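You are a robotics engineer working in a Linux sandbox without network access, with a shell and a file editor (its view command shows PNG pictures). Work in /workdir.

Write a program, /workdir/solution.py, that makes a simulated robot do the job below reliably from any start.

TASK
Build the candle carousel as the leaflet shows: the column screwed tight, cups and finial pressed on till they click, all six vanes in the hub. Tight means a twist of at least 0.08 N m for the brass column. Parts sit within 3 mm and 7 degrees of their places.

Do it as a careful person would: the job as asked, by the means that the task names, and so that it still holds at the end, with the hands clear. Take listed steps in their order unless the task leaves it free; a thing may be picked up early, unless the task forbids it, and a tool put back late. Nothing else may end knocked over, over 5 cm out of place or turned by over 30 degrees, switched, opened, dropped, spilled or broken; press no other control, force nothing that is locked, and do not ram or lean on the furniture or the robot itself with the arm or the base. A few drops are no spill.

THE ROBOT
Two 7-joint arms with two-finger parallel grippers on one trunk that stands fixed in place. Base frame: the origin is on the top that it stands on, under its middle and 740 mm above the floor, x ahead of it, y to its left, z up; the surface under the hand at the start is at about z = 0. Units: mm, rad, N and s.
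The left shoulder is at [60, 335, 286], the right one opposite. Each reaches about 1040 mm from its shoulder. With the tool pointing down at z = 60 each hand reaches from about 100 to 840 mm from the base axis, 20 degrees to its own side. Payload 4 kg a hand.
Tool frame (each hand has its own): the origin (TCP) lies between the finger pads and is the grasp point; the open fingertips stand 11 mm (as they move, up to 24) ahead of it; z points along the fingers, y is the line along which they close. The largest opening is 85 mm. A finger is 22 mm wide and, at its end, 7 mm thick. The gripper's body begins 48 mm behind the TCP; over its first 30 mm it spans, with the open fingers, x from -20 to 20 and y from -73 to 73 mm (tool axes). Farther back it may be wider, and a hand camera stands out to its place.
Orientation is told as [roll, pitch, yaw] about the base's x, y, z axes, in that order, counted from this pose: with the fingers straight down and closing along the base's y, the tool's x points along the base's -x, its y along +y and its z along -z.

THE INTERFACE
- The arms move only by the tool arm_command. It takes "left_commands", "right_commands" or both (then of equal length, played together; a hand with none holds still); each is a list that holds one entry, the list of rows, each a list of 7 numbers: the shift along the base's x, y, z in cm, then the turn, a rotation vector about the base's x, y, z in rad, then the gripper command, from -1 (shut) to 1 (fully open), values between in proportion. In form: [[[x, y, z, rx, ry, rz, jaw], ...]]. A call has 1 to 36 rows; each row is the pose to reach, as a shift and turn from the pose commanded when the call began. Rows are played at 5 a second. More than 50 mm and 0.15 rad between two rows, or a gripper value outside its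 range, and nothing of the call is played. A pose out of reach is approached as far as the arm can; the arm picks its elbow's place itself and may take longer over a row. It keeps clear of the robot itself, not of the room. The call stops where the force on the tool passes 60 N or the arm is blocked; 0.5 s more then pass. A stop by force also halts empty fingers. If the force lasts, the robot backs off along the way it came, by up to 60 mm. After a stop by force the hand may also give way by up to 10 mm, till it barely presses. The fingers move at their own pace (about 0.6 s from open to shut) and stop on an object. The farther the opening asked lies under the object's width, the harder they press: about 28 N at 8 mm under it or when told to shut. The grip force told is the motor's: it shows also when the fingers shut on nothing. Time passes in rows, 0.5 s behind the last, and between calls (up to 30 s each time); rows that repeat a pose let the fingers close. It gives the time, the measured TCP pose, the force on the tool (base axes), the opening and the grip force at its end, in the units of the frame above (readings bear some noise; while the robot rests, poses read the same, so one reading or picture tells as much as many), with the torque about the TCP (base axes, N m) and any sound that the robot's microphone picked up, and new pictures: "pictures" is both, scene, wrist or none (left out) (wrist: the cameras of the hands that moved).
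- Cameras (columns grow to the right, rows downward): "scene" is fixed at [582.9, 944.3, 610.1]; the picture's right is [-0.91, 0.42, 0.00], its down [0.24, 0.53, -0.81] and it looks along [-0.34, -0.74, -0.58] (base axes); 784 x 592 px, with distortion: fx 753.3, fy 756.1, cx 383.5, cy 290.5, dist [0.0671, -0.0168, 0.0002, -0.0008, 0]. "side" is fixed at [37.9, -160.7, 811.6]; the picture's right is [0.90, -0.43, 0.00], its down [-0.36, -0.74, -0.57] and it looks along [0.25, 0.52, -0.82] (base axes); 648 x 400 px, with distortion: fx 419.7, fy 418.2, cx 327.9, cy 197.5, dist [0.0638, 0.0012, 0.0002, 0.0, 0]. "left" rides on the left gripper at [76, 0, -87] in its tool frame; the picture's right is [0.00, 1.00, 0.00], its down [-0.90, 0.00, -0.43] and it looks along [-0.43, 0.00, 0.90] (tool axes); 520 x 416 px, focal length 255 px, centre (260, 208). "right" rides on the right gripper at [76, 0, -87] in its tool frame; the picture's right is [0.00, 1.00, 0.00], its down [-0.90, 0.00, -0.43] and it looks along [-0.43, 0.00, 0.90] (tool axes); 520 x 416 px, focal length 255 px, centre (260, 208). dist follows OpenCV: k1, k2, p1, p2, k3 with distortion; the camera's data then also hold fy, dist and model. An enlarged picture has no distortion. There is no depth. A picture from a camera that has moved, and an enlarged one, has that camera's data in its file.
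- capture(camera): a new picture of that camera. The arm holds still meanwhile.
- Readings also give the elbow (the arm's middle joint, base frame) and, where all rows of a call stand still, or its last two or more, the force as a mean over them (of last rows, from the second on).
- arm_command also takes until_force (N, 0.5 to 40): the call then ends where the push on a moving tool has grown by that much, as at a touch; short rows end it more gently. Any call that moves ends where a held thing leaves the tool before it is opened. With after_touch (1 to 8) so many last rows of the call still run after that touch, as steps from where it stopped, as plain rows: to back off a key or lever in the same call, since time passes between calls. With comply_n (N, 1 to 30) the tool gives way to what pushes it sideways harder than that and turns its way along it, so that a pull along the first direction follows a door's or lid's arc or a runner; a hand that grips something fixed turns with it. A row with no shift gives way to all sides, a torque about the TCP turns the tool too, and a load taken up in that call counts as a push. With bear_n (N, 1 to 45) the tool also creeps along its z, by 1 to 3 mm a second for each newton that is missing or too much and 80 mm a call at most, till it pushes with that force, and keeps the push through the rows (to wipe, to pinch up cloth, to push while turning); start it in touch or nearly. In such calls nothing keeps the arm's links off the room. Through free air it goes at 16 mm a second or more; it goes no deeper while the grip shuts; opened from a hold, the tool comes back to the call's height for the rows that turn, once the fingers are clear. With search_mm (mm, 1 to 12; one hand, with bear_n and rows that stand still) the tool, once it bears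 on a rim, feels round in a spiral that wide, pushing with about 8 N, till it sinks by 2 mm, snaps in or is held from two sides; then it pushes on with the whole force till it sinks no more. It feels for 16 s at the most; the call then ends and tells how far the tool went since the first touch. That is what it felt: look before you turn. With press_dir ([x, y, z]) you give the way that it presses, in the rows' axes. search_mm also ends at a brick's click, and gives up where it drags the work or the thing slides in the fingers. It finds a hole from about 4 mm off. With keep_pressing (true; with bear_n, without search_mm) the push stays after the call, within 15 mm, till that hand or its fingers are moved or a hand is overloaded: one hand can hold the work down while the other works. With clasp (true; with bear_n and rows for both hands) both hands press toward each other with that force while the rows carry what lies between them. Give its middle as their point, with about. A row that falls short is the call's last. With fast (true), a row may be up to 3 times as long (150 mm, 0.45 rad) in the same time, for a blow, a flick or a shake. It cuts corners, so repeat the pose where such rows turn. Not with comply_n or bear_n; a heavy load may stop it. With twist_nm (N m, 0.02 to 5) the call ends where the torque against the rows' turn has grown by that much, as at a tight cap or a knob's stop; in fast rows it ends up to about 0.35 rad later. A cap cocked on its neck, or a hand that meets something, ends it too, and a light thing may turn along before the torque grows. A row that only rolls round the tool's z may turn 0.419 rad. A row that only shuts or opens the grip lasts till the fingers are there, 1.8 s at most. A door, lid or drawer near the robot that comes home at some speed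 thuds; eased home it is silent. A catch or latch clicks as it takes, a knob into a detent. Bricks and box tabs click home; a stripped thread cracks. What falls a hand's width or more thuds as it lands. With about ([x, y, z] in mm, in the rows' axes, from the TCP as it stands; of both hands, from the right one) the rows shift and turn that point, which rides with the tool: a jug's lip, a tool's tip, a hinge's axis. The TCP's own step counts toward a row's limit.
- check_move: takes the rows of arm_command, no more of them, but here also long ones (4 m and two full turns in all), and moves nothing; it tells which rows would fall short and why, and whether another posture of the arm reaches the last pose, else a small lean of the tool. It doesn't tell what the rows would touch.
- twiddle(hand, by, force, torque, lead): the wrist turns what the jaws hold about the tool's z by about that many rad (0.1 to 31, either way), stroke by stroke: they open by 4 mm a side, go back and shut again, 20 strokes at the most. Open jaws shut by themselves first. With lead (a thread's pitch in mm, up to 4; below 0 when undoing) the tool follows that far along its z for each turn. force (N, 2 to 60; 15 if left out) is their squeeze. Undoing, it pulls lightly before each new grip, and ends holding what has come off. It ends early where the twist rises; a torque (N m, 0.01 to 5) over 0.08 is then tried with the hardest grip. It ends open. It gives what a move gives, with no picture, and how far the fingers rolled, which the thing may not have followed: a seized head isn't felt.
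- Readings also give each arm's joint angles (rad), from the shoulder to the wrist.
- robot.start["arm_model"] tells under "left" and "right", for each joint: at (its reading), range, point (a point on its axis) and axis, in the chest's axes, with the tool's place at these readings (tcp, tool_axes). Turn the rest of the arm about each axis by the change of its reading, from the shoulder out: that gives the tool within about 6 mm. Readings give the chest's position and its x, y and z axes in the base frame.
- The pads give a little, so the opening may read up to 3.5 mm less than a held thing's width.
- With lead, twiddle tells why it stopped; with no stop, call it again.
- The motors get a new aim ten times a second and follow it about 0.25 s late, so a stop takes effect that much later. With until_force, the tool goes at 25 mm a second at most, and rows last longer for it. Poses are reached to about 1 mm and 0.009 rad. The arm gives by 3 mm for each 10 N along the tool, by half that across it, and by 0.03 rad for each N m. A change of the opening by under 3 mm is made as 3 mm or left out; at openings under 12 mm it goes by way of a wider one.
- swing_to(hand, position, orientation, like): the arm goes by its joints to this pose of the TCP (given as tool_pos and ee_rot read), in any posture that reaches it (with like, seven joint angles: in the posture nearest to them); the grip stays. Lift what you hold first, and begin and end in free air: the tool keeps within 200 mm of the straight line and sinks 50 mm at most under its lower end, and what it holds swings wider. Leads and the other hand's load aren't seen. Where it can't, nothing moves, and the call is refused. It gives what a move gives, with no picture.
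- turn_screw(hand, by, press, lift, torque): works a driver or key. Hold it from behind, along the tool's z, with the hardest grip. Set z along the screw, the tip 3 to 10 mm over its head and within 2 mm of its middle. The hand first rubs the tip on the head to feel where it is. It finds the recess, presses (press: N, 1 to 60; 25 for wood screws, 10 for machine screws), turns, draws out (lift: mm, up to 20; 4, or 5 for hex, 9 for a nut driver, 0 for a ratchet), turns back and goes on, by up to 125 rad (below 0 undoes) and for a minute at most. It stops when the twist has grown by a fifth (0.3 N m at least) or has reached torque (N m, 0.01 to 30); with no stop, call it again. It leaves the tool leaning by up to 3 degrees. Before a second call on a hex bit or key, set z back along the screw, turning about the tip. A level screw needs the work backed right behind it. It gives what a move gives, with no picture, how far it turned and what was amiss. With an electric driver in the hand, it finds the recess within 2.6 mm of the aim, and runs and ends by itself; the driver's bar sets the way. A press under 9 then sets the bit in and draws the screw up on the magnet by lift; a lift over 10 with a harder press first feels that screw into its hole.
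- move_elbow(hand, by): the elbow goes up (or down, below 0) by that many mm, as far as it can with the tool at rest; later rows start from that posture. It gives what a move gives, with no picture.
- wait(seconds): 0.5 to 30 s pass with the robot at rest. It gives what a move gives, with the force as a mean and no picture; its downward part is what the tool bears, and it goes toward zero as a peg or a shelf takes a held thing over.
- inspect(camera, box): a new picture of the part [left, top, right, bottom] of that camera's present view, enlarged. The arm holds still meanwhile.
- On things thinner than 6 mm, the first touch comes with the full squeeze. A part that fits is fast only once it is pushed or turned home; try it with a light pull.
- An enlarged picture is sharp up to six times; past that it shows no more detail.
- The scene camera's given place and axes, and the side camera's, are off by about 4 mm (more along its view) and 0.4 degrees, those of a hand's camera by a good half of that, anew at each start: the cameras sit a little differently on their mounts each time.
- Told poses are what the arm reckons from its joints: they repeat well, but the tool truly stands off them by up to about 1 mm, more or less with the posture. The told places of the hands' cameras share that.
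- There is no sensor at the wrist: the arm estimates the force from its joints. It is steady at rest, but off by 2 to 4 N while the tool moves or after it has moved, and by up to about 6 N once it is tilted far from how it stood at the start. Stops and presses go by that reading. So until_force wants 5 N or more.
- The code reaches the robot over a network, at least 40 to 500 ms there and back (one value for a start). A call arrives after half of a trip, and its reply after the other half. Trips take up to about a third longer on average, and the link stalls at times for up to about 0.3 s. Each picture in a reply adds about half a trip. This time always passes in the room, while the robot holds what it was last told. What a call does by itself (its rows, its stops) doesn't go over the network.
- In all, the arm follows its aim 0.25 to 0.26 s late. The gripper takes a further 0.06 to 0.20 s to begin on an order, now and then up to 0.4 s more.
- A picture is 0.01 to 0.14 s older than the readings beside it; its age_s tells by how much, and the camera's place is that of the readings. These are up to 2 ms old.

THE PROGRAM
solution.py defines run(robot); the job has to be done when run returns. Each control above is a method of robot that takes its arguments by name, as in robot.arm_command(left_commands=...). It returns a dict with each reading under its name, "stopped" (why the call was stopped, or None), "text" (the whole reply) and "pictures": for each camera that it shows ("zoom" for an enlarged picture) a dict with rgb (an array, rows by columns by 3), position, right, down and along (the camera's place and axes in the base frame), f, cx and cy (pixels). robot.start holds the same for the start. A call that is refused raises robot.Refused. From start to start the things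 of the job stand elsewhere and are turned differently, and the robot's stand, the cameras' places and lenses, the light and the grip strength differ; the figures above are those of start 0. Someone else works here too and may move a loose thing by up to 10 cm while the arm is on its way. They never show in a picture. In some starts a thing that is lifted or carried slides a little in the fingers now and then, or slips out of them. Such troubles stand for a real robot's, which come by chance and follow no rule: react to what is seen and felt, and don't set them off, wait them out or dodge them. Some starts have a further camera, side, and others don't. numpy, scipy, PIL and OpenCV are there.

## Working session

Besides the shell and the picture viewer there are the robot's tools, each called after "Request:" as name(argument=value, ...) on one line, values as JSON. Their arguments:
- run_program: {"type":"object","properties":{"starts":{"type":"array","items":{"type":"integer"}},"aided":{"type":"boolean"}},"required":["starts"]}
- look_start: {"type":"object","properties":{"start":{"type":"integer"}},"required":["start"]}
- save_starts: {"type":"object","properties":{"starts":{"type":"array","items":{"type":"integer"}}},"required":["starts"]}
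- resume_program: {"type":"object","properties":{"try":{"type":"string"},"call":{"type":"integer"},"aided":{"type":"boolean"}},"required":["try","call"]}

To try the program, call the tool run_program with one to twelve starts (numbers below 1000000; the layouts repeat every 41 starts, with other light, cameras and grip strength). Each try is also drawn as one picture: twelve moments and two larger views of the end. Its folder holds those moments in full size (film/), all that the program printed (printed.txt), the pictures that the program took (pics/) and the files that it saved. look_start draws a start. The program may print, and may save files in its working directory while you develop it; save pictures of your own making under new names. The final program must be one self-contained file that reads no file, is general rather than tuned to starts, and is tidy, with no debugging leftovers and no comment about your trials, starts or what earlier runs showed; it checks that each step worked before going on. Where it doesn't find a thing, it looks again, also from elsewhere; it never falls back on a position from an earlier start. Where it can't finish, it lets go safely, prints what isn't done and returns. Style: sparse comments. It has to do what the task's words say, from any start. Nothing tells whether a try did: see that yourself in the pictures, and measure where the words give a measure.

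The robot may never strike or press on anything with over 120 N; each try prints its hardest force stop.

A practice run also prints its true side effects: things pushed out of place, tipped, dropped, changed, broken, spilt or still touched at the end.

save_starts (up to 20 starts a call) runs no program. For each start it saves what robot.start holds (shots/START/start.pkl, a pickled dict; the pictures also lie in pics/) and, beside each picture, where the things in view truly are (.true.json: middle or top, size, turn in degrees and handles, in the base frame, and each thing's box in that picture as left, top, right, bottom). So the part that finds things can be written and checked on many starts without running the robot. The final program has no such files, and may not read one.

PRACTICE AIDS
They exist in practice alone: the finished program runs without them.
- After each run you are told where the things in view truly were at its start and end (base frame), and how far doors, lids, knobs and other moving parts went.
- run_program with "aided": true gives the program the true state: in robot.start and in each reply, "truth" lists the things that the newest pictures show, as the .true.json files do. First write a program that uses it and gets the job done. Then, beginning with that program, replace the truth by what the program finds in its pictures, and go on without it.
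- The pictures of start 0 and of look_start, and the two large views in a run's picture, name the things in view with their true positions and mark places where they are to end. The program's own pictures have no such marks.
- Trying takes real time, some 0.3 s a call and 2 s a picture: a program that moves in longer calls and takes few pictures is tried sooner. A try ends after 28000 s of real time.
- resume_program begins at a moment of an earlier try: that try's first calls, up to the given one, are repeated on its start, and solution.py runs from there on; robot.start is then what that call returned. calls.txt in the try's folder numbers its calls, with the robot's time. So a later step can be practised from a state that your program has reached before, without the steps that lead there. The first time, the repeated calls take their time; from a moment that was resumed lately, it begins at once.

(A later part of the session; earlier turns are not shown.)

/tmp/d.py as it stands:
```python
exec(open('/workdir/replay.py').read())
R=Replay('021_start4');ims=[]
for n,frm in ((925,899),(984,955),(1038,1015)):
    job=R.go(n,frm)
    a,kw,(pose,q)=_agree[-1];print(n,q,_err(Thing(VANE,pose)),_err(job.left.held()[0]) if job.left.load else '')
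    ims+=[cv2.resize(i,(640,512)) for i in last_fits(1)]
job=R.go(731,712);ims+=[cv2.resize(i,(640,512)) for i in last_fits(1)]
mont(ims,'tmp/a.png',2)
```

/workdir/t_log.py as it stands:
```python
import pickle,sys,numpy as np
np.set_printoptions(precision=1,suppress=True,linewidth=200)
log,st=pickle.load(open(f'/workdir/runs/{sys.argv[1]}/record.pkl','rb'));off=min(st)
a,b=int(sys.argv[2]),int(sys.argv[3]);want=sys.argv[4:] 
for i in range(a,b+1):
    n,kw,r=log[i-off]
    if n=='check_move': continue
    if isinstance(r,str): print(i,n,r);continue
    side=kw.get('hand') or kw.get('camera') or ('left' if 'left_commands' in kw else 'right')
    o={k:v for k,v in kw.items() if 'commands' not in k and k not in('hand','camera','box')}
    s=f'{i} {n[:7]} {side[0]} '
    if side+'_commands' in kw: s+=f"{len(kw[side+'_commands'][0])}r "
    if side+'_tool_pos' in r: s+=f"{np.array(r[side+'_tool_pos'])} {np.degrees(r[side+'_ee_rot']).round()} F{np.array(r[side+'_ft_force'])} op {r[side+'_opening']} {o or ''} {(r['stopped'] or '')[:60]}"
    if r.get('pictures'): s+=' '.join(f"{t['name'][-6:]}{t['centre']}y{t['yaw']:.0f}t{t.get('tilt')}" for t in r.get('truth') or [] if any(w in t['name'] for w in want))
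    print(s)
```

View /workdir/tmp/a.png

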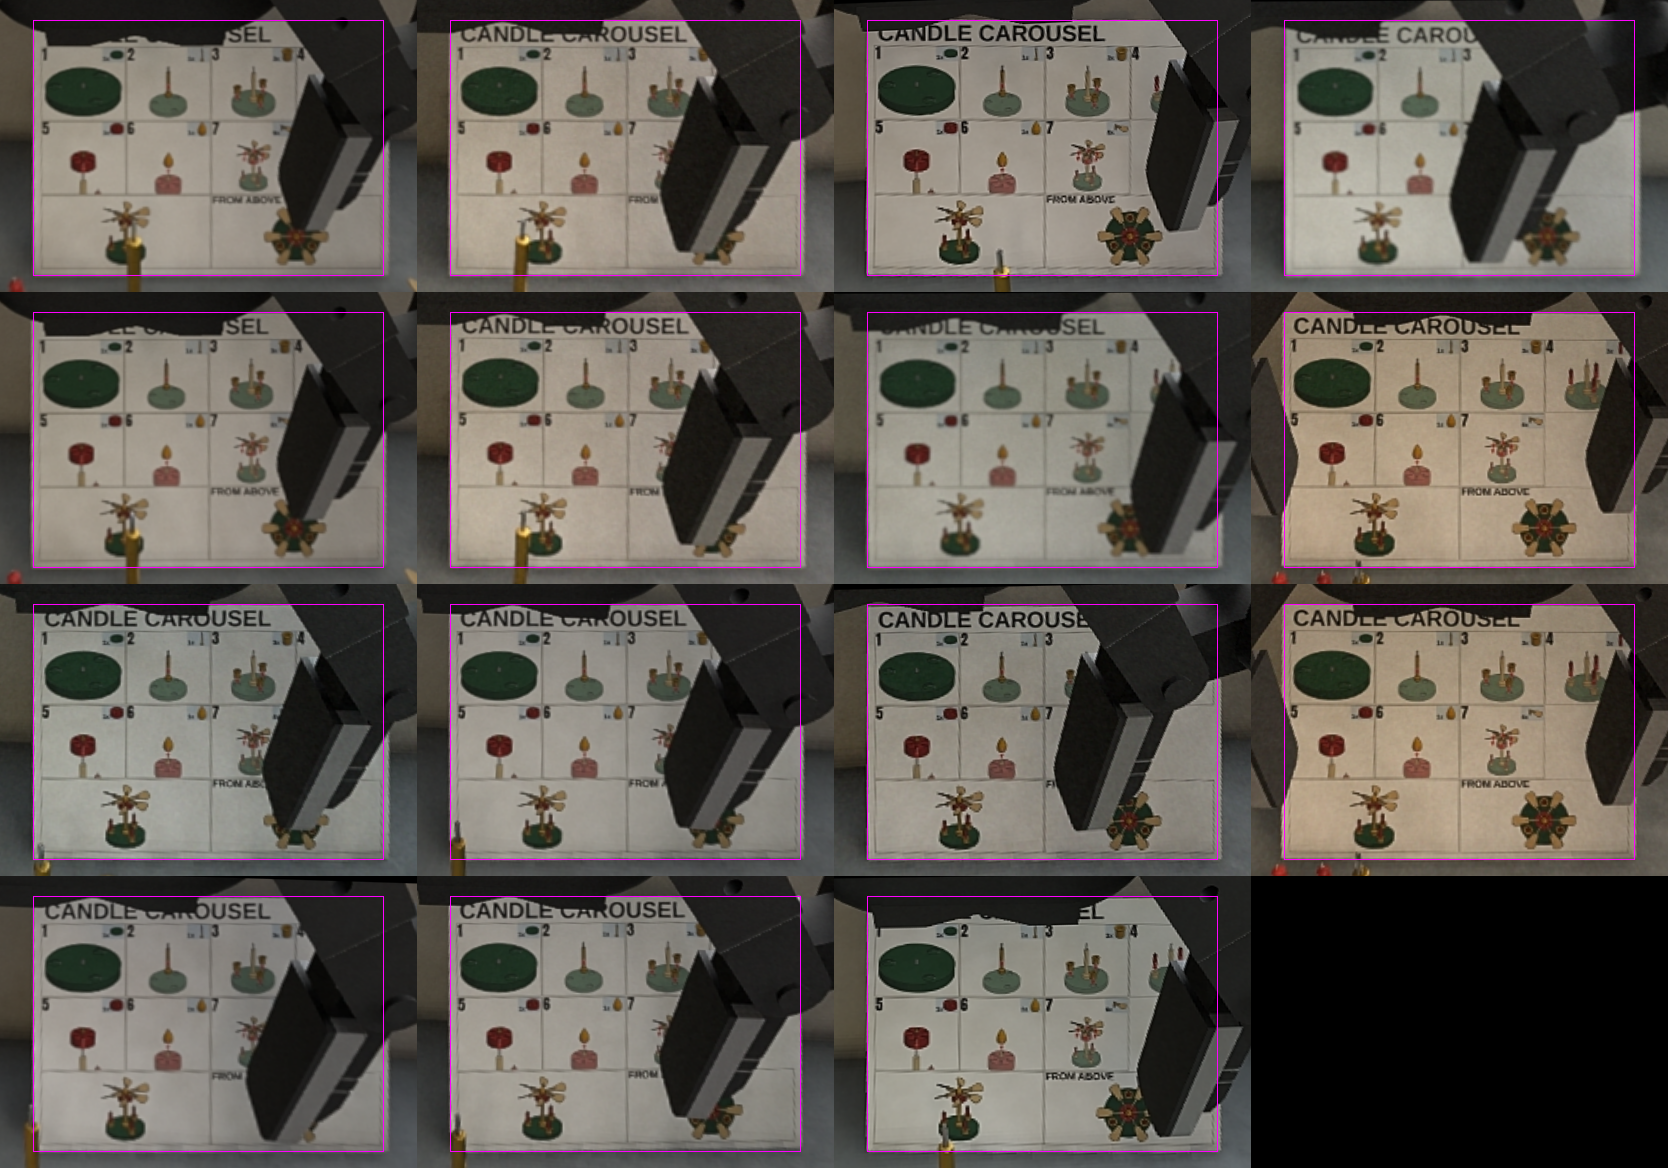

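```bash
cd /workdir; sed -i 's/R.go(n,frm)/R.go(n)/; s/R.go(731,712)/R.go(731)/; s/(925,899),(984,955),(1038,1015)/(924,0),(983,0),(1037,0)/' /tmp/d.py; python /tmp/d.py; python t_log.py 021_start4 812 818 hub | cut -c1-200;  python t_log.py 021_start4 729 730 vane | cut -c1-300; python t_log.py 021_start4 774 779 vane hub| cut -c1-400 | grep insp
```

```text
924 0.26896455168606936 at [222.4 197.5 214.8] err [-5.6  1.5 -3.2] tilt 44.9/45 yaw 92/85.0 at [223.7 197.2 213.5] err [-4.3  1.2 -4.5] tilt 45.0/45 yaw 90/85.0
983 0.2758146490884465 at [351.5  60.  277.4] err [-0.5 -3.  -5.6] tilt 46.1/46 yaw 173/167.0 at [351.3  58.6 278.5] err [-0.7 -4.4 -4.5] tilt 45.7/46 yaw 173/167.0
1037 0.30358774066183164 at [222.9 197.8 215.1] err [-6.1  1.8 -2.9] tilt 45.1/45 yaw 91/84.0 at [223.7 196.8 213.5] err [-5.3  0.8 -4.5] tilt 45.0/45 yaw 90/84.0
812 inspect r an hub[330.0, 248.0, 157.0]y150t1
813 inspect r an hub[330.0, 248.0, 157.0]y150t1
814 arm_com r 4r [308.2 233.9 230.5] [  -1.   -1. -151.] F[-1.3 -1.6  0.5] op 3.9  
815 arm_com r 7r [308.2 235.1 209.3] [  -1.   -1. -151.] F[-1.4 -0.5 -0.4] op 3.9 {'until_force': 10} 
816 arm_com r 2r [308.1 234.3 209.3] [  -1.   -1. -151.] F[0.3 0.1 0. ] op 3.9  
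817 arm_com r 15r [307.4 234.3 189.2] [  -1.   -0. -151.] F[-0.8 -0.6  3.3] op 3.9 {'until_force': 8} 
818 arm_com r 1r [307.3 234.3 188. ] [  -1.   -0. -151.] F[-1.   0.4  1.6] op 12.9  
729 inspect r n vane[379.0, 222.0, 160.0]y-28t3 n vane[281.0, 273.0, 162.0]y152t1 n vane[196.0, 195.0, 10.0]y158t90 n vane[303.0, 189.0, 203.0]y-147t1 n vane[167.0, 59.0, 24.0]y-45t2 n vane[128.0, 20.0, 24.0]y-45t2
730 inspect r n vane[379.0, 222.0, 160.0]y-28t3 n vane[281.0, 273.0, 162.0]y152t1 n vane[196.0, 195.0, 10.0]y158t90 n vane[303.0, 189.0, 203.0]y-147t1 n vane[167.0, 59.0, 24.0]y-45t2 n vane[128.0, 20.0, 24.0]y-45t2
778 inspect r an hub[330.0, 248.0, 157.0]y150t1 n vane[378.0, 220.0, 161.0]y-30t3 n vane[282.0, 275.0, 162.0]y150t2 n vane[194.0, 194.0, 10.0]y158t90 n vane[236.0, 265.0, 10.0]y61t90 n vane[167.0, 59.0, 24.0]y-45t2 n vane[128.0, 20.0, 24.0]y-45t2
```

View /workdir/tmp/a.png

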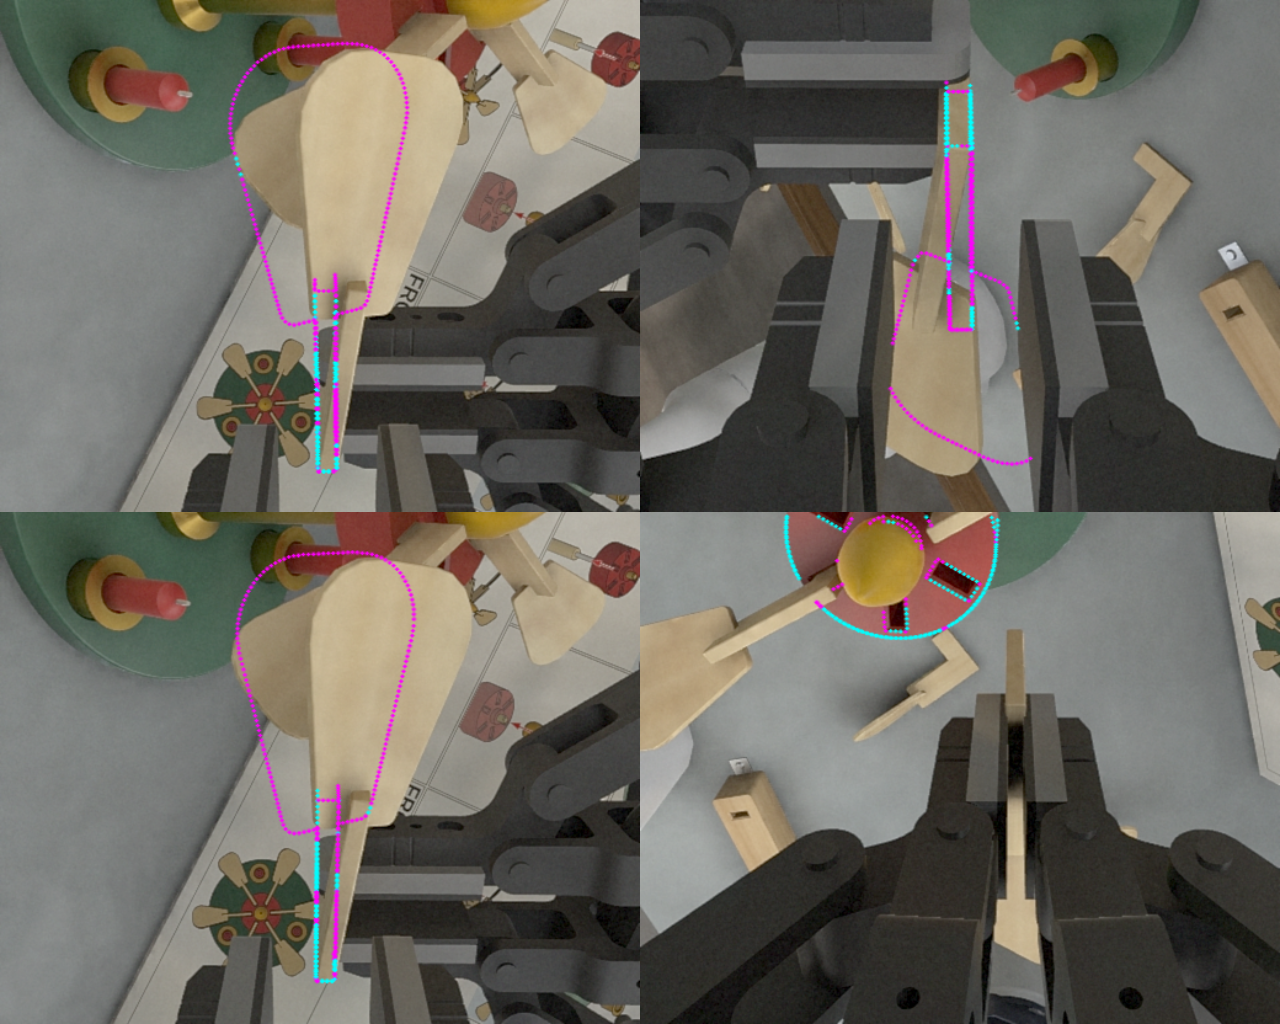

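```bash
cd /workdir; f(){ grep -v "check_move\|advance\|heard\|move_elbow\|feel off\|confirm base\|view \|confirm hub" runs/$1/log.txt | cut -c1-165; }; f 021_start22 | sed -n '/DROP candle/,/DROP hub/p'; echo; f 021_start22 | sed -n '/RESCUE/,$p'; echo; f 021_start9 | sed -n '/RESCUE/,$p'; echo;  f 021_start15 | sed -n '/RESCUE/,$p'
```

```text
[348 565s] DROP candle at [514.6 379.9  90.7]
[349 567s] MISHAP the candle slipped out of the fingers
[366 579s]   STRAY candle 0.67 bottom 14.2 up [ 0.5 -0.5  0.7] at [535.9 403.1  40.1] err [-0.1  0.1 -0.9] tilt 47.1/48 yaw -74/-146.0
[368 579s] PICK left candle [520.7 386.2  19. ] tilt 47 lean 37 yaw 45
[374 596s]   confirm candle 0.88 at [536.5 403.3  39.9] err [ 0.5  0.3 -1.1] tilt 46.9/48 yaw -75/-146.0
[388 614s]   load candle 0.62 moved [-0.3 -0.1 -0.1] at [376.6 229.8 104.5] err [ 0.6  0.8 -0.5] tilt 0.5/1 yaw 7/-49.0 op 12.9
[388 614s]   confirm cup 0.84 at [375.7 229.2  27. ] err [ 0.7  0.2 -0. ] tilt 0.0/0 yaw -43/-160.0
[398 628s]   confirm candle 0.83 at [376.3 228.1  53.9] err [ 1.3  0.1 -0.1] tilt 0.4/0 yaw 7/-49.0
[400 628s] PICK left candle [553.9 422.8   5. ] tilt 0 lean 0 yaw -170
[405 634s]   reject candle 0.09 at [553.9 422.8  36. ] err [-33.1 -30.2  -0. ] tilt 0.0/0 yaw 0/-135.0
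[405 634s] MISHAP the candle is not where it was
[422 648s]   STRAY candle 0.73 bottom 19.5 up [-0.3 -0.2  0.9] at [360.8 241.3  50.7] err [ 0.8 -0.7 -0.3] tilt 21.9/24 yaw -68/-39.0
[422 648s] SHIFT_BASE
[424 648s] PICK left base [324.4 251.7   0. ] tilt 0 lean 0 yaw 166
[437 673s] PUT base [288. 200.  15.] tilt 0 drop -0.0 lean 0
[437 673s] NO ROUTE left [325.  252.3 132.6]
[439 682s]   swing_to left [135.0, 376.1, 697.0]
[447 692s] PICK left candle [351.9 248.9  22.4] tilt 22 lean 22 yaw 154
[452 697s]   reject candle 0.27 at [360.9 241.7  51.2] err [25.9 71.7 -2.8] tilt 21.9/0 yaw -68/-59.0
[452 697s] MISHAP the candle is not where it was
[468 710s]   STRAY candle 0.47 bottom 17.9 up [-0.8  0.5  0. ] at [316.1 167.1  24.6] err [ 1.1 -0.9 -2.4] tilt 89.7/90 yaw 4/4.0
[468 710s] SHIFT_BASE
[470 710s] PICK left base [288.7 201.3   0. ] tilt 0 lean 0 yaw -174
[485 737s] PUT base [400. 224.  15.] tilt 0 drop -0.0 lean 0
[485 737s] NO ROUTE left [288.6 201.1 132.2]
[487 744s]   swing_to left [135.0, 375.0, 697.0]
[496 756s] PICK left candle [585.2 454.9   5. ] tilt 0 lean 0 yaw -170
[501 761s]   confirm candle 0.83 at [587.5 453.7  36. ] err [ 0.5  0.7 -0. ] tilt 0.0/0 yaw -0/-135.0
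[517 781s]   load candle 0.64 moved [-1.2 -0.6  0.2] at [452.  249.6 104.8] err [ 1.   0.6 -0.2] tilt 0.6/0 yaw -132/92.0 op 12.9
[517 781s]   confirm cup 0.75 at [450.9 248.8  27. ] err [ 0.9 -0.2  0. ] tilt 0.0/0 yaw 7/-151.0
[524 792s]   confirm candle 0.84 at [450.7 248.1  53.8] err [ 0.7  0.1 -0.2] tilt 0.3/0 yaw -132/92.0
[524 792s] RELAY candle  
[534 792s] PICK left candle [313.6 198.8  26.5] tilt 90 lean 37 yaw 94
[539 801s]   reject candle 0.24 at [315.8 167.9  26.5] err [-71.2 -14.1   0.5] tilt 90.0/90 yaw 4/-57.0
[539 801s] MISHAP the candle is not where it was
[557 819s]   STRAY candle 0.64 bottom 19.3 up [1.  0.2 0. ] at [386.4 182.5  26. ] err [-0.6  0.5 -0. ] tilt 89.7/90 yaw -55/-57.0
[557 819s] SHIFT_BASE
[561 827s] PICK left base [401.  223.1   0. ] tilt 0 lean 0 yaw -173
[575 846s] PUT base [328. 256.  15.] tilt 0 drop -0.0 lean 0
[575 846s] NO ROUTE left [400.5 223.7 131.7]
[577 853s]   swing_to left [134.9, 375.1, 696.9]
[584 863s] RELAY candle  
[586 863s] PICK left candle [412.2 199.5  26.5] tilt 90 lean 52 yaw -147
[593 874s]   reject candle 0.09 at [386.2 182.6  26.5] err [  7.2 -51.4 -27.5] tilt 90.0/0 yaw -57/42.0
[593 874s] MISHAP the candle is not where it was
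[611 890s]   STRAY candle 0.69 bottom 21.6 up [-0.8  0.6  0. ] at [286.7 239.9  28.4] err [-1.3  0.9  2.4] tilt 89.4/90 yaw -107/-106.0
[611 890s] SHIFT_BASE
[615 899s] PICK left base [329.  256.7   0. ] tilt 0 lean 0 yaw 157
[631 921s] PUT base [400. 224.  15.] tilt 0 drop 0.0 lean 1
[631 921s] NO ROUTE left [328.8 257.  132.3]
[634 926s] REFUSED swing_to it found no way there; nothing moved
[634 926s] MISHAP it found no way there; nothing moved
[634 926s] PUT_ASIDE 
[635 926s] PUT base [385. 350.  15.] tilt 0 drop 0.0 lean 1
[662 953s]   STRAY candle 0.63 bottom 18.2 up [-0.6  0.8  0. ] at [376.9 389.6  25.1] err [-0.1 -1.4 -1.9] tilt 89.2/90 yaw 156/156.0
[662 953s] SHIFT_BASE
[664 953s] PICK left base [384.7 350.3  -0. ] tilt 0 lean 0 yaw -170
[678 981s] PUT base [336. 248.  15.] tilt 0 drop -0.0 lean 0
[678 981s] NO ROUTE left [384.3 351.1 132.2]
[681 993s]   swing_to left [137.1, 374.0, 697.1]
[687 1003s] RELAY candle  
[689 1003s] PICK left candle [364.5 361.5  26.5] tilt 90 lean 45 yaw -113
[694 1012s]   reject candle 0.04 at [376.8 390.   26.5] err [ 39.8  86.  -27.5] tilt 90.0/0 yaw 157/64.0
[694 1012s] MISHAP the candle is not where it was
[694 1012s] SKIP candle
[696 1012s] PICK left hub [327.3 466.9   0. ] tilt 0 lean 0 yaw -152
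[707 1026s] DROP hub at [319.3 371.9 121. ]

[1136 1536s] RESCUE vane
[1137 1536s] PICK right vane [121.5 218.9  23.3] tilt 133 lean 15 yaw -37
[1143 1546s]   confirm vane 0.79 at [153.5 240.2  11.5] err [-0.5  0.2  0.5] tilt 133.2/133 yaw 53/53.0
[1152 1557s]   got 11.3
[1152 1557s] HAND_OVER   
[1174 1587s]   MEET 0.80 [299.8 174.  232.9] slants 58 58 shifted [ 1.8  0.  -0.4] at [274.8 197.2 228.7] err [ 1.8  0.2 -0.3] tilt 62.9/64 yaw 96/94.0
[1184 1599s]   load vane 0.28 moved [-1.  -1.1  0. ] at [303.9 303.2 202.9] err [0.9 1.2 0.9] tilt 1.2/1 yaw 93/92.0 op 3.9
[1194 1614s]   confirm vane 0.70 at [334.7 306.4 162.1] err [-0.3  2.4  3.1] tilt 2.3/5 yaw 93/92.0
[1194 1614s] RESCUE vane
[1198 1623s] PICK right vane [161.7 218.7   3. ] tilt 90 lean 0 yaw 15
[1202 1628s]   confirm vane 0.73 at [188.  187.4  10.1] err [-0.  -0.6  0.1] tilt 90.5/90 yaw -75/-75.0
[1213 1643s]   got 11.7
[1213 1643s] HAND_OVER   
[1226 1660s] MISHAP the hands could not pass the vane on
[1226 1660s] PUT_ASIDE 
[1230 1670s] PUT vane [245.  140.   15.7] tilt 90 drop -0.0 lean 0
[1238 1686s] LOOK_OVER
[1258 1701s]   STRAY vane 0.52 bottom 0.4 up [ 0.2 -1.   0. ] at [250.3 138.1  11.2] err [-0.7  1.1  1.2] tilt 90.0/90 yaw 86/86.0
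[1258 1701s] RESCUE vane
[1259 1701s] PICK right vane [265.5 101.    3. ] tilt 90 lean 0 yaw 176
[1263 1717s]   confirm vane 0.73 at [250.9 137.3  10.1] err [-0.1  0.3  0.1] tilt 90.4/90 yaw 86/86.0
[1276 1734s]   got 11.7
[1276 1734s] HAND_OVER   
[1286 1752s] MISHAP the hands could not pass the vane on
[1286 1752s] PUT_ASIDE 
[1290 1761s] PUT vane [245.  140.   15.7] tilt 90 drop 0.0 lean 0
[1296 1774s] LOOK_OVER
[1316 1789s]   STRAY vane 0.44 bottom 1.2 up [ 0.2 -1.   0. ] at [258.4 136.8  12.4] err [-0.6  0.8  2.4] tilt 89.9/90 yaw 76/76.0
[1316 1789s] RESCUE vane
[1317 1789s] PICK right vane [266.8  97.5   3. ] tilt 90 lean 0 yaw 166
[1322 1807s]   confirm vane 0.73 at [259.3 136.4  10.1] err [0.3 0.4 0.1] tilt 90.3/90 yaw 76/76.0
[1334 1822s]   got 11.7
[1334 1822s] HAND_OVER   
[1344 1840s] MISHAP the hands could not pass the vane on
[1344 1840s] PUT_ASIDE 
[1348 1850s] PUT vane [245.  140.   15.7] tilt 90 drop 0.0 lean 0
[1354 1863s] LOOK_OVER
[1374 1877s]   STRAY vane 0.53 bottom -1.1 up [ 0.2 -1.   0. ] at [271.8 132.8   9.2] err [ 0.8  0.8 -0.8] tilt 89.3/90 yaw 63/64.0
[1374 1877s] RESCUE vane
[1375 1877s] PICK right vane [271.1  93.    3. ] tilt 90 lean 0 yaw -26
[1379 1890s]   confirm vane 0.75 at [271.8 132.5  10.1] err [0.8 0.5 0.1] tilt 89.9/90 yaw 63/64.0
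[1386 1901s] stopped arm_command stopped in row 7 (right hand): the force on the tool changed by as much as was asked; the 
[1389 1904s]   got 11.3
[1389 1904s] HAND_OVER   
[1401 1920s] MISHAP the hands could not pass the vane on
[1401 1920s] END

[664 1030s] RESCUE vane
[664 1030s] RESCUE vane
[665 1030s] PICK right vane [231.8 158.3   3. ] tilt 90 lean 15 yaw -116
[670 1038s]   confirm vane 0.76 at [255.5 125.8  10.1] err [ 0.5 -0.2  0.1] tilt 89.9/90 yaw -26/-26.0
[678 1051s] stopped arm_command stopped in row 7 (right hand): the force on the tool changed by as much as was asked; the 
[681 1054s]   got 11.2
[681 1054s] HAND_OVER   
[693 1078s] MISHAP the hands could not pass the vane on
[693 1078s] PUT_ASIDE 
[697 1088s] PUT vane [105.  140.   15.2] tilt 75 drop -0.0 lean 0
[705 1106s] LOOK_OVER
[725 1124s]   STRAY vane 0.52 bottom 0.3 up [ 0.2  1.  -0. ] at [ 96.6 144.7  10.6] err [0.6 0.7 0.6] tilt 90.5/90 yaw -139/-139.0
[725 1124s] RESCUE vane
[725 1124s] RESCUE vane
[726 1124s] PICK right vane [135.2 154.9   3. ] tilt 90 lean 0 yaw -49
[730 1136s]   confirm vane 0.80 at [ 96.6 144.   10.1] err [0.6 0.  0.1] tilt 90.3/90 yaw -139/-139.0
[738 1149s]   got 11.7
[738 1149s] HAND_OVER   
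[749 1167s] MISHAP the hands could not pass the vane on
[749 1167s] PUT_ASIDE 
[752 1173s] PUT vane [385.  315.   15.7] tilt 90 drop 0.0 lean 0
[758 1186s] LOOK_OVER
[782 1206s]   STRAY vane 0.60 bottom 1.0 up [ 0.   0.7 -0.7] at [390.1 322.8  12.8] err [-0.9  0.8  1.8] tilt 134.1/133 yaw 132/132.0
[782 1206s] RESCUE vane
[783 1206s] PICK left vane [405.  286.8  23.3] tilt 133 lean 37 yaw -138
[787 1223s]   confirm vane 0.81 at [390.6 321.4  11.8] err [-0.4 -0.6  0.8] tilt 133.3/133 yaw 132/132.0
[795 1234s]   got 10.8
[795 1234s] HAND_OVER   
[804 1251s] stopped arm_command stopped in row 4 (right hand): the arm was blocked; the commanded pose is now the measured
[804 1251s] MISHAP the right arm was stopped: stopped in row 4 (right hand): the arm was blocked; the commanded pose is now the measured one
[804 1251s] PUT_ASIDE 
[808 1256s] PUT vane [455.  420.   15.7] tilt 96 drop -0.0 lean 0
[814 1268s] LOOK_OVER
[836 1289s]   STRAY vane 0.63 bottom 1.2 up [-0.   0.7 -0.7] at [457.6 416.   12.9] err [-0.4  0.   1.9] tilt 134.3/133 yaw 25/25.0
[836 1289s] RESCUE vane
[837 1289s] PICK left vane [419.4 412.   23.3] tilt 133 lean 37 yaw 115
[843 1306s]   confirm vane 0.85 at [457.7 416.5  11.8] err [-0.3  0.5  0.8] tilt 133.2/133 yaw 25/25.0
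[854 1320s]   got 10.8
[854 1320s] HAND_OVER   
[863 1334s] stopped arm_command stopped in row 4 (right hand): the arm was blocked; the commanded pose is now the measured
[863 1334s] MISHAP the right arm was stopped: stopped in row 4 (right hand): the arm was blocked; the commanded pose is now the measured one
[863 1334s] END

[1047 1534s] RESCUE vane
[1048 1534s] PICK right vane [ 53.9 126.6   3. ] tilt 90 lean 0 yaw -167
[1053 1541s]   confirm vane 0.66 at [ 86.7 153.8  10.1] err [ 0.7 -0.2  0.1] tilt 89.8/90 yaw 13/14.0
[1066 1560s]   got 15.5
[1066 1560s] HAND_OVER   
[1083 1585s]   MEET 0.77 [356.9 267.7 293.2] slants 46 47 shifted [-1.1 -1.2  1.7] at [387.7 245.3 275.2] err [-0.3 -0.7  0.2] tilt 46.0/46 yaw -5/-4.0
[1093 1599s]   load vane 0.70 moved [-0.1 -0.3 -0.2] at [302.  190.2 205.3] err [ 0.   0.2 -0.7] tilt 1.5/1 yaw -87/-87.0 op 4.0
[1103 1614s]   confirm vane 0.70 at [334.3 192.7 163.1] err [0.3 0.7 4.1] tilt 0.9/4 yaw -86/-86.0
[1103 1614s] RESCUE vane
[1107 1624s] PICK right vane [  3.7 140.1   3. ] tilt 90 lean 7 yaw -57
[1112 1630s]   confirm vane 0.55 at [ 38.4 118.6  10. ] err [ 1.4 -0.4  0. ] tilt 89.8/90 yaw -57/-57.0
[1121 1643s] stopped arm_command stopped in row 5 (right hand): the force on the tool changed by as much as was asked; the 
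[1124 1647s]   got 15.5
[1124 1647s] HAND_OVER   
[1141 1672s]   MEET 0.70 [270.1 116.1 219.8] slants 45 44 shifted [ 0.1  0.9 -0.1] at [255.7  84.1 202.5] err [-0.3  0.1  0.5] tilt 44.2/45 yaw -83/-82.0
[1152 1688s]   load vane 0.63 moved [ 0.1  0.1 -0. ] at [357.9 306.3 203. ] err [-0.1  0.3 -0. ] tilt 1.7/2 yaw 94/94.0 op 4.0
[1159 1700s]   confirm vane 0.65 at [328.4 304.4 163.8] err [0.4 0.4 4.8] tilt 2.2/5 yaw 93/92.0
[1159 1700s] LOOK_OVER
[1167 1710s] END
```

```bash
cd /workdir; grep -v "check_move\|advance\|heard\|move_elbow\|feel off\|confirm base\|view " runs/021_start22/log.txt | cut -c1-165 | grep -B12 "DROP candle" | cut -c1-150; python t_log.py 021_start22 360 390 candle | cut -c1-260 | grep "insp\|capt"; python t_log.py 021_start9 795 806 | cut -c1-150; python - <<'EOF'
import pickle,numpy as np
log,st=pickle.load(open('/workdir/runs/021_start9/record.pkl','rb'))
for i in list(range(796,807))+list(range(855,864)):
    n,kw,r=log[i]
    if n!='check_move': print(i,n,r['right_tool_pos'],r['right_elbow'],r['right_joint angles'],r['left_tool_pos'],r['left_elbow'])
EOF
```

```text
[274 467s] PICK left cup [408.2 320.4  -0. ] tilt 0 lean 10 yaw -160
[278 474s]   confirm cup 0.88 at [407.7 320.7  12. ] err [-0.3  0.7  0. ] tilt 0.0/0 yaw -0/-67.0
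[287 484s] DROP cup at [409.6 321.1  65.6]
[288 487s] MISHAP the cup slipped out of the fingers
[295 495s]   confirm cup 0.86 at [404. 316.  12.] err [-0. -0.  0.] tilt 0.0/0 yaw 0/-71.0
[297 495s] PICK left cup [403.9 316.   -0. ] tilt 0 lean 10 yaw -150
[301 501s]   confirm cup 0.88 at [403.7 316.6  12. ] err [-0.3  0.6  0. ] tilt 0.0/0 yaw 0/-71.0
[315 524s]   load cup 0.65 moved [-0.5 -0.5  0.1] at [279.4 218.4  76.6] err [ 1.4  0.4 -0.4] tilt 0.1/0 yaw -154/135.0 op 27.3
[324 535s]   confirm cup 0.87 at [279.6 218.2  28.2] err [0.6 0.2 0.2] tilt 0.6/0 yaw -154/135.0
[324 535s] PRESS cup
[334 548s] PICK left candle [522.5 390.9   5. ] tilt 0 lean 0 yaw -170
[339 554s]   confirm candle 0.84 at [523.8 389.9  36. ] err [ 0.8  0.9 -0. ] tilt 0.0/0 yaw -0/-135.0
[348 565s] DROP candle at [514.6 379.9  90.7]
362 capture l candle[587.0, 453.0, 36.0]y-135t0 candle[556.0, 422.0, 36.0]y-135t3 candle[536.0, 403.0, 41.0]y-146t48
363 inspect l candle[587.0, 453.0, 36.0]y-135t0 candle[556.0, 422.0, 36.0]y-135t3 candle[536.0, 403.0, 41.0]y-146t48
366 inspect l candle[587.0, 453.0, 36.0]y-135t0 candle[556.0, 422.0, 36.0]y-135t3 candle[536.0, 403.0, 41.0]y-146t48
374 inspect l candle[587.0, 453.0, 36.0]y-135t0 candle[556.0, 422.0, 36.0]y-135t3 candle[536.0, 403.0, 41.0]y-146t48
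387 inspect l candle[587.0, 453.0, 36.0]y-135t0 candle[360.0, 244.0, 122.0]y-42t43 candle[376.0, 229.0, 105.0]y-49t1
388 inspect l candle[587.0, 453.0, 36.0]y-135t0 candle[360.0, 244.0, 122.0]y-42t43 candle[376.0, 229.0, 105.0]y-49t1
795 arm_com l 4r [415.1 294.3  56. ] [  -0.  -38. -138.] F[ 0.4 -0.8 -1.5] op 10.8  
798 arm_com l 26r [395.3 101.  297.2] [ 14.  43. 117.] F[-0.1 -0.7 -1.4] op 10.8  
799 arm_com l 6r [390.1  80.3 290.2] [ -0.  48. 100.] F[-2.9 -1.5  1.1] op 10.8  
802 arm_com r 1r [ 190.4 -110.7  360.4] [  0.   0. -90.] F[-0.7 -2.  -1.6] op 18.0  
803 arm_com r 13r [348.2 -17.1 335.6] [ -32.   12. -151.] F[-1.2 -2.4 -0.7] op 18.0  
804 arm_com r 6r [369.3   1.3 334.7] [ -39.    9. -159.] F[-2.1 -2.4 -0.5] op 18.0  stopped in row 4 (right hand): the arm was blocked; the comm
806 arm_com r 12r [226.  -87.8 355.4] [  -3.    8. -103.] F[-0.4 -2.8 -0.3] op 18.0  
798 arm_command [190.4, -110.8, 359.7] [44.2, -387.8, 702.1] [1.216, -0.147, 0.155, 1.822, 0.023, 1.461, 0.503] [395.3, 101.0, 297.2] [123.9, 384.0, 697.8]
799 arm_command [190.4, -110.8, 359.7] [44.0, -389.0, 702.2] [1.216, -0.147, 0.155, 1.822, 0.023, 1.461, 0.503] [390.1, 80.3, 290.2] [120.9, 383.8, 699.0]
802 arm_command [190.4, -110.7, 360.4] [44.0, -389.0, 702.2] [1.216, -0.147, 0.155, 1.819, 0.023, 1.463, 0.503] [390.2, 80.3, 290.3] [120.9, 383.8, 699.0]
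803 arm_command [348.2, -17.1, 335.6] [100.1, -286.9, 701.9] [0.932, 0.131, 0.597, 1.826, -0.728, 1.196, 0.49] [390.2, 80.4, 290.3] [120.9, 383.8, 699.0]
804 arm_command [369.3, 1.3, 334.7] [125.1, -264.0, 696.0] [0.864, 0.213, 0.606, 1.808, -0.883, 1.239, 0.478] [390.3, 80.3, 290.3] [120.9, 383.8, 699.0]
806 arm_command [226.0, -87.8, 355.4] [45.0, -378.8, 703.1] [1.166, -0.126, 0.271, 1.826, -0.072, 1.342, 0.457] [390.1, 80.3, 290.3] [120.9, 383.8, 699.0]
857 arm_command [190.1, -110.5, 359.8] [45.0, -387.8, 701.9] [1.23, -0.143, 0.168, 1.819, 0.024, 1.464, 0.496] [407.0, 275.7, 173.5] [207.1, 376.2, 678.0]
858 arm_command [190.1, -110.5, 359.8] [45.0, -387.0, 701.9] [1.23, -0.143, 0.168, 1.819, 0.024, 1.466, 0.496] [391.4, 170.0, 272.6] [109.2, 379.0, 701.0]
859 arm_command [190.1, -110.6, 359.8] [45.0, -387.0, 701.9] [1.23, -0.143, 0.166, 1.819, 0.024, 1.466, 0.496] [389.3, 80.8, 290.0] [121.1, 387.0, 698.1]
862 arm_command [348.0, -17.4, 334.5] [101.9, -284.8, 702.0] [0.93, 0.136, 0.602, 1.827, -0.735, 1.201, 0.503] [389.3, 80.6, 290.1] [121.1, 387.0, 698.1]
863 arm_command [367.7, 6.5, 336.2] [126.0, -263.0, 696.1] [0.862, 0.218, 0.604, 1.813, -0.911, 1.244, 0.489] [389.4, 80.6, 290.0] [121.1, 387.0, 698.1]
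```

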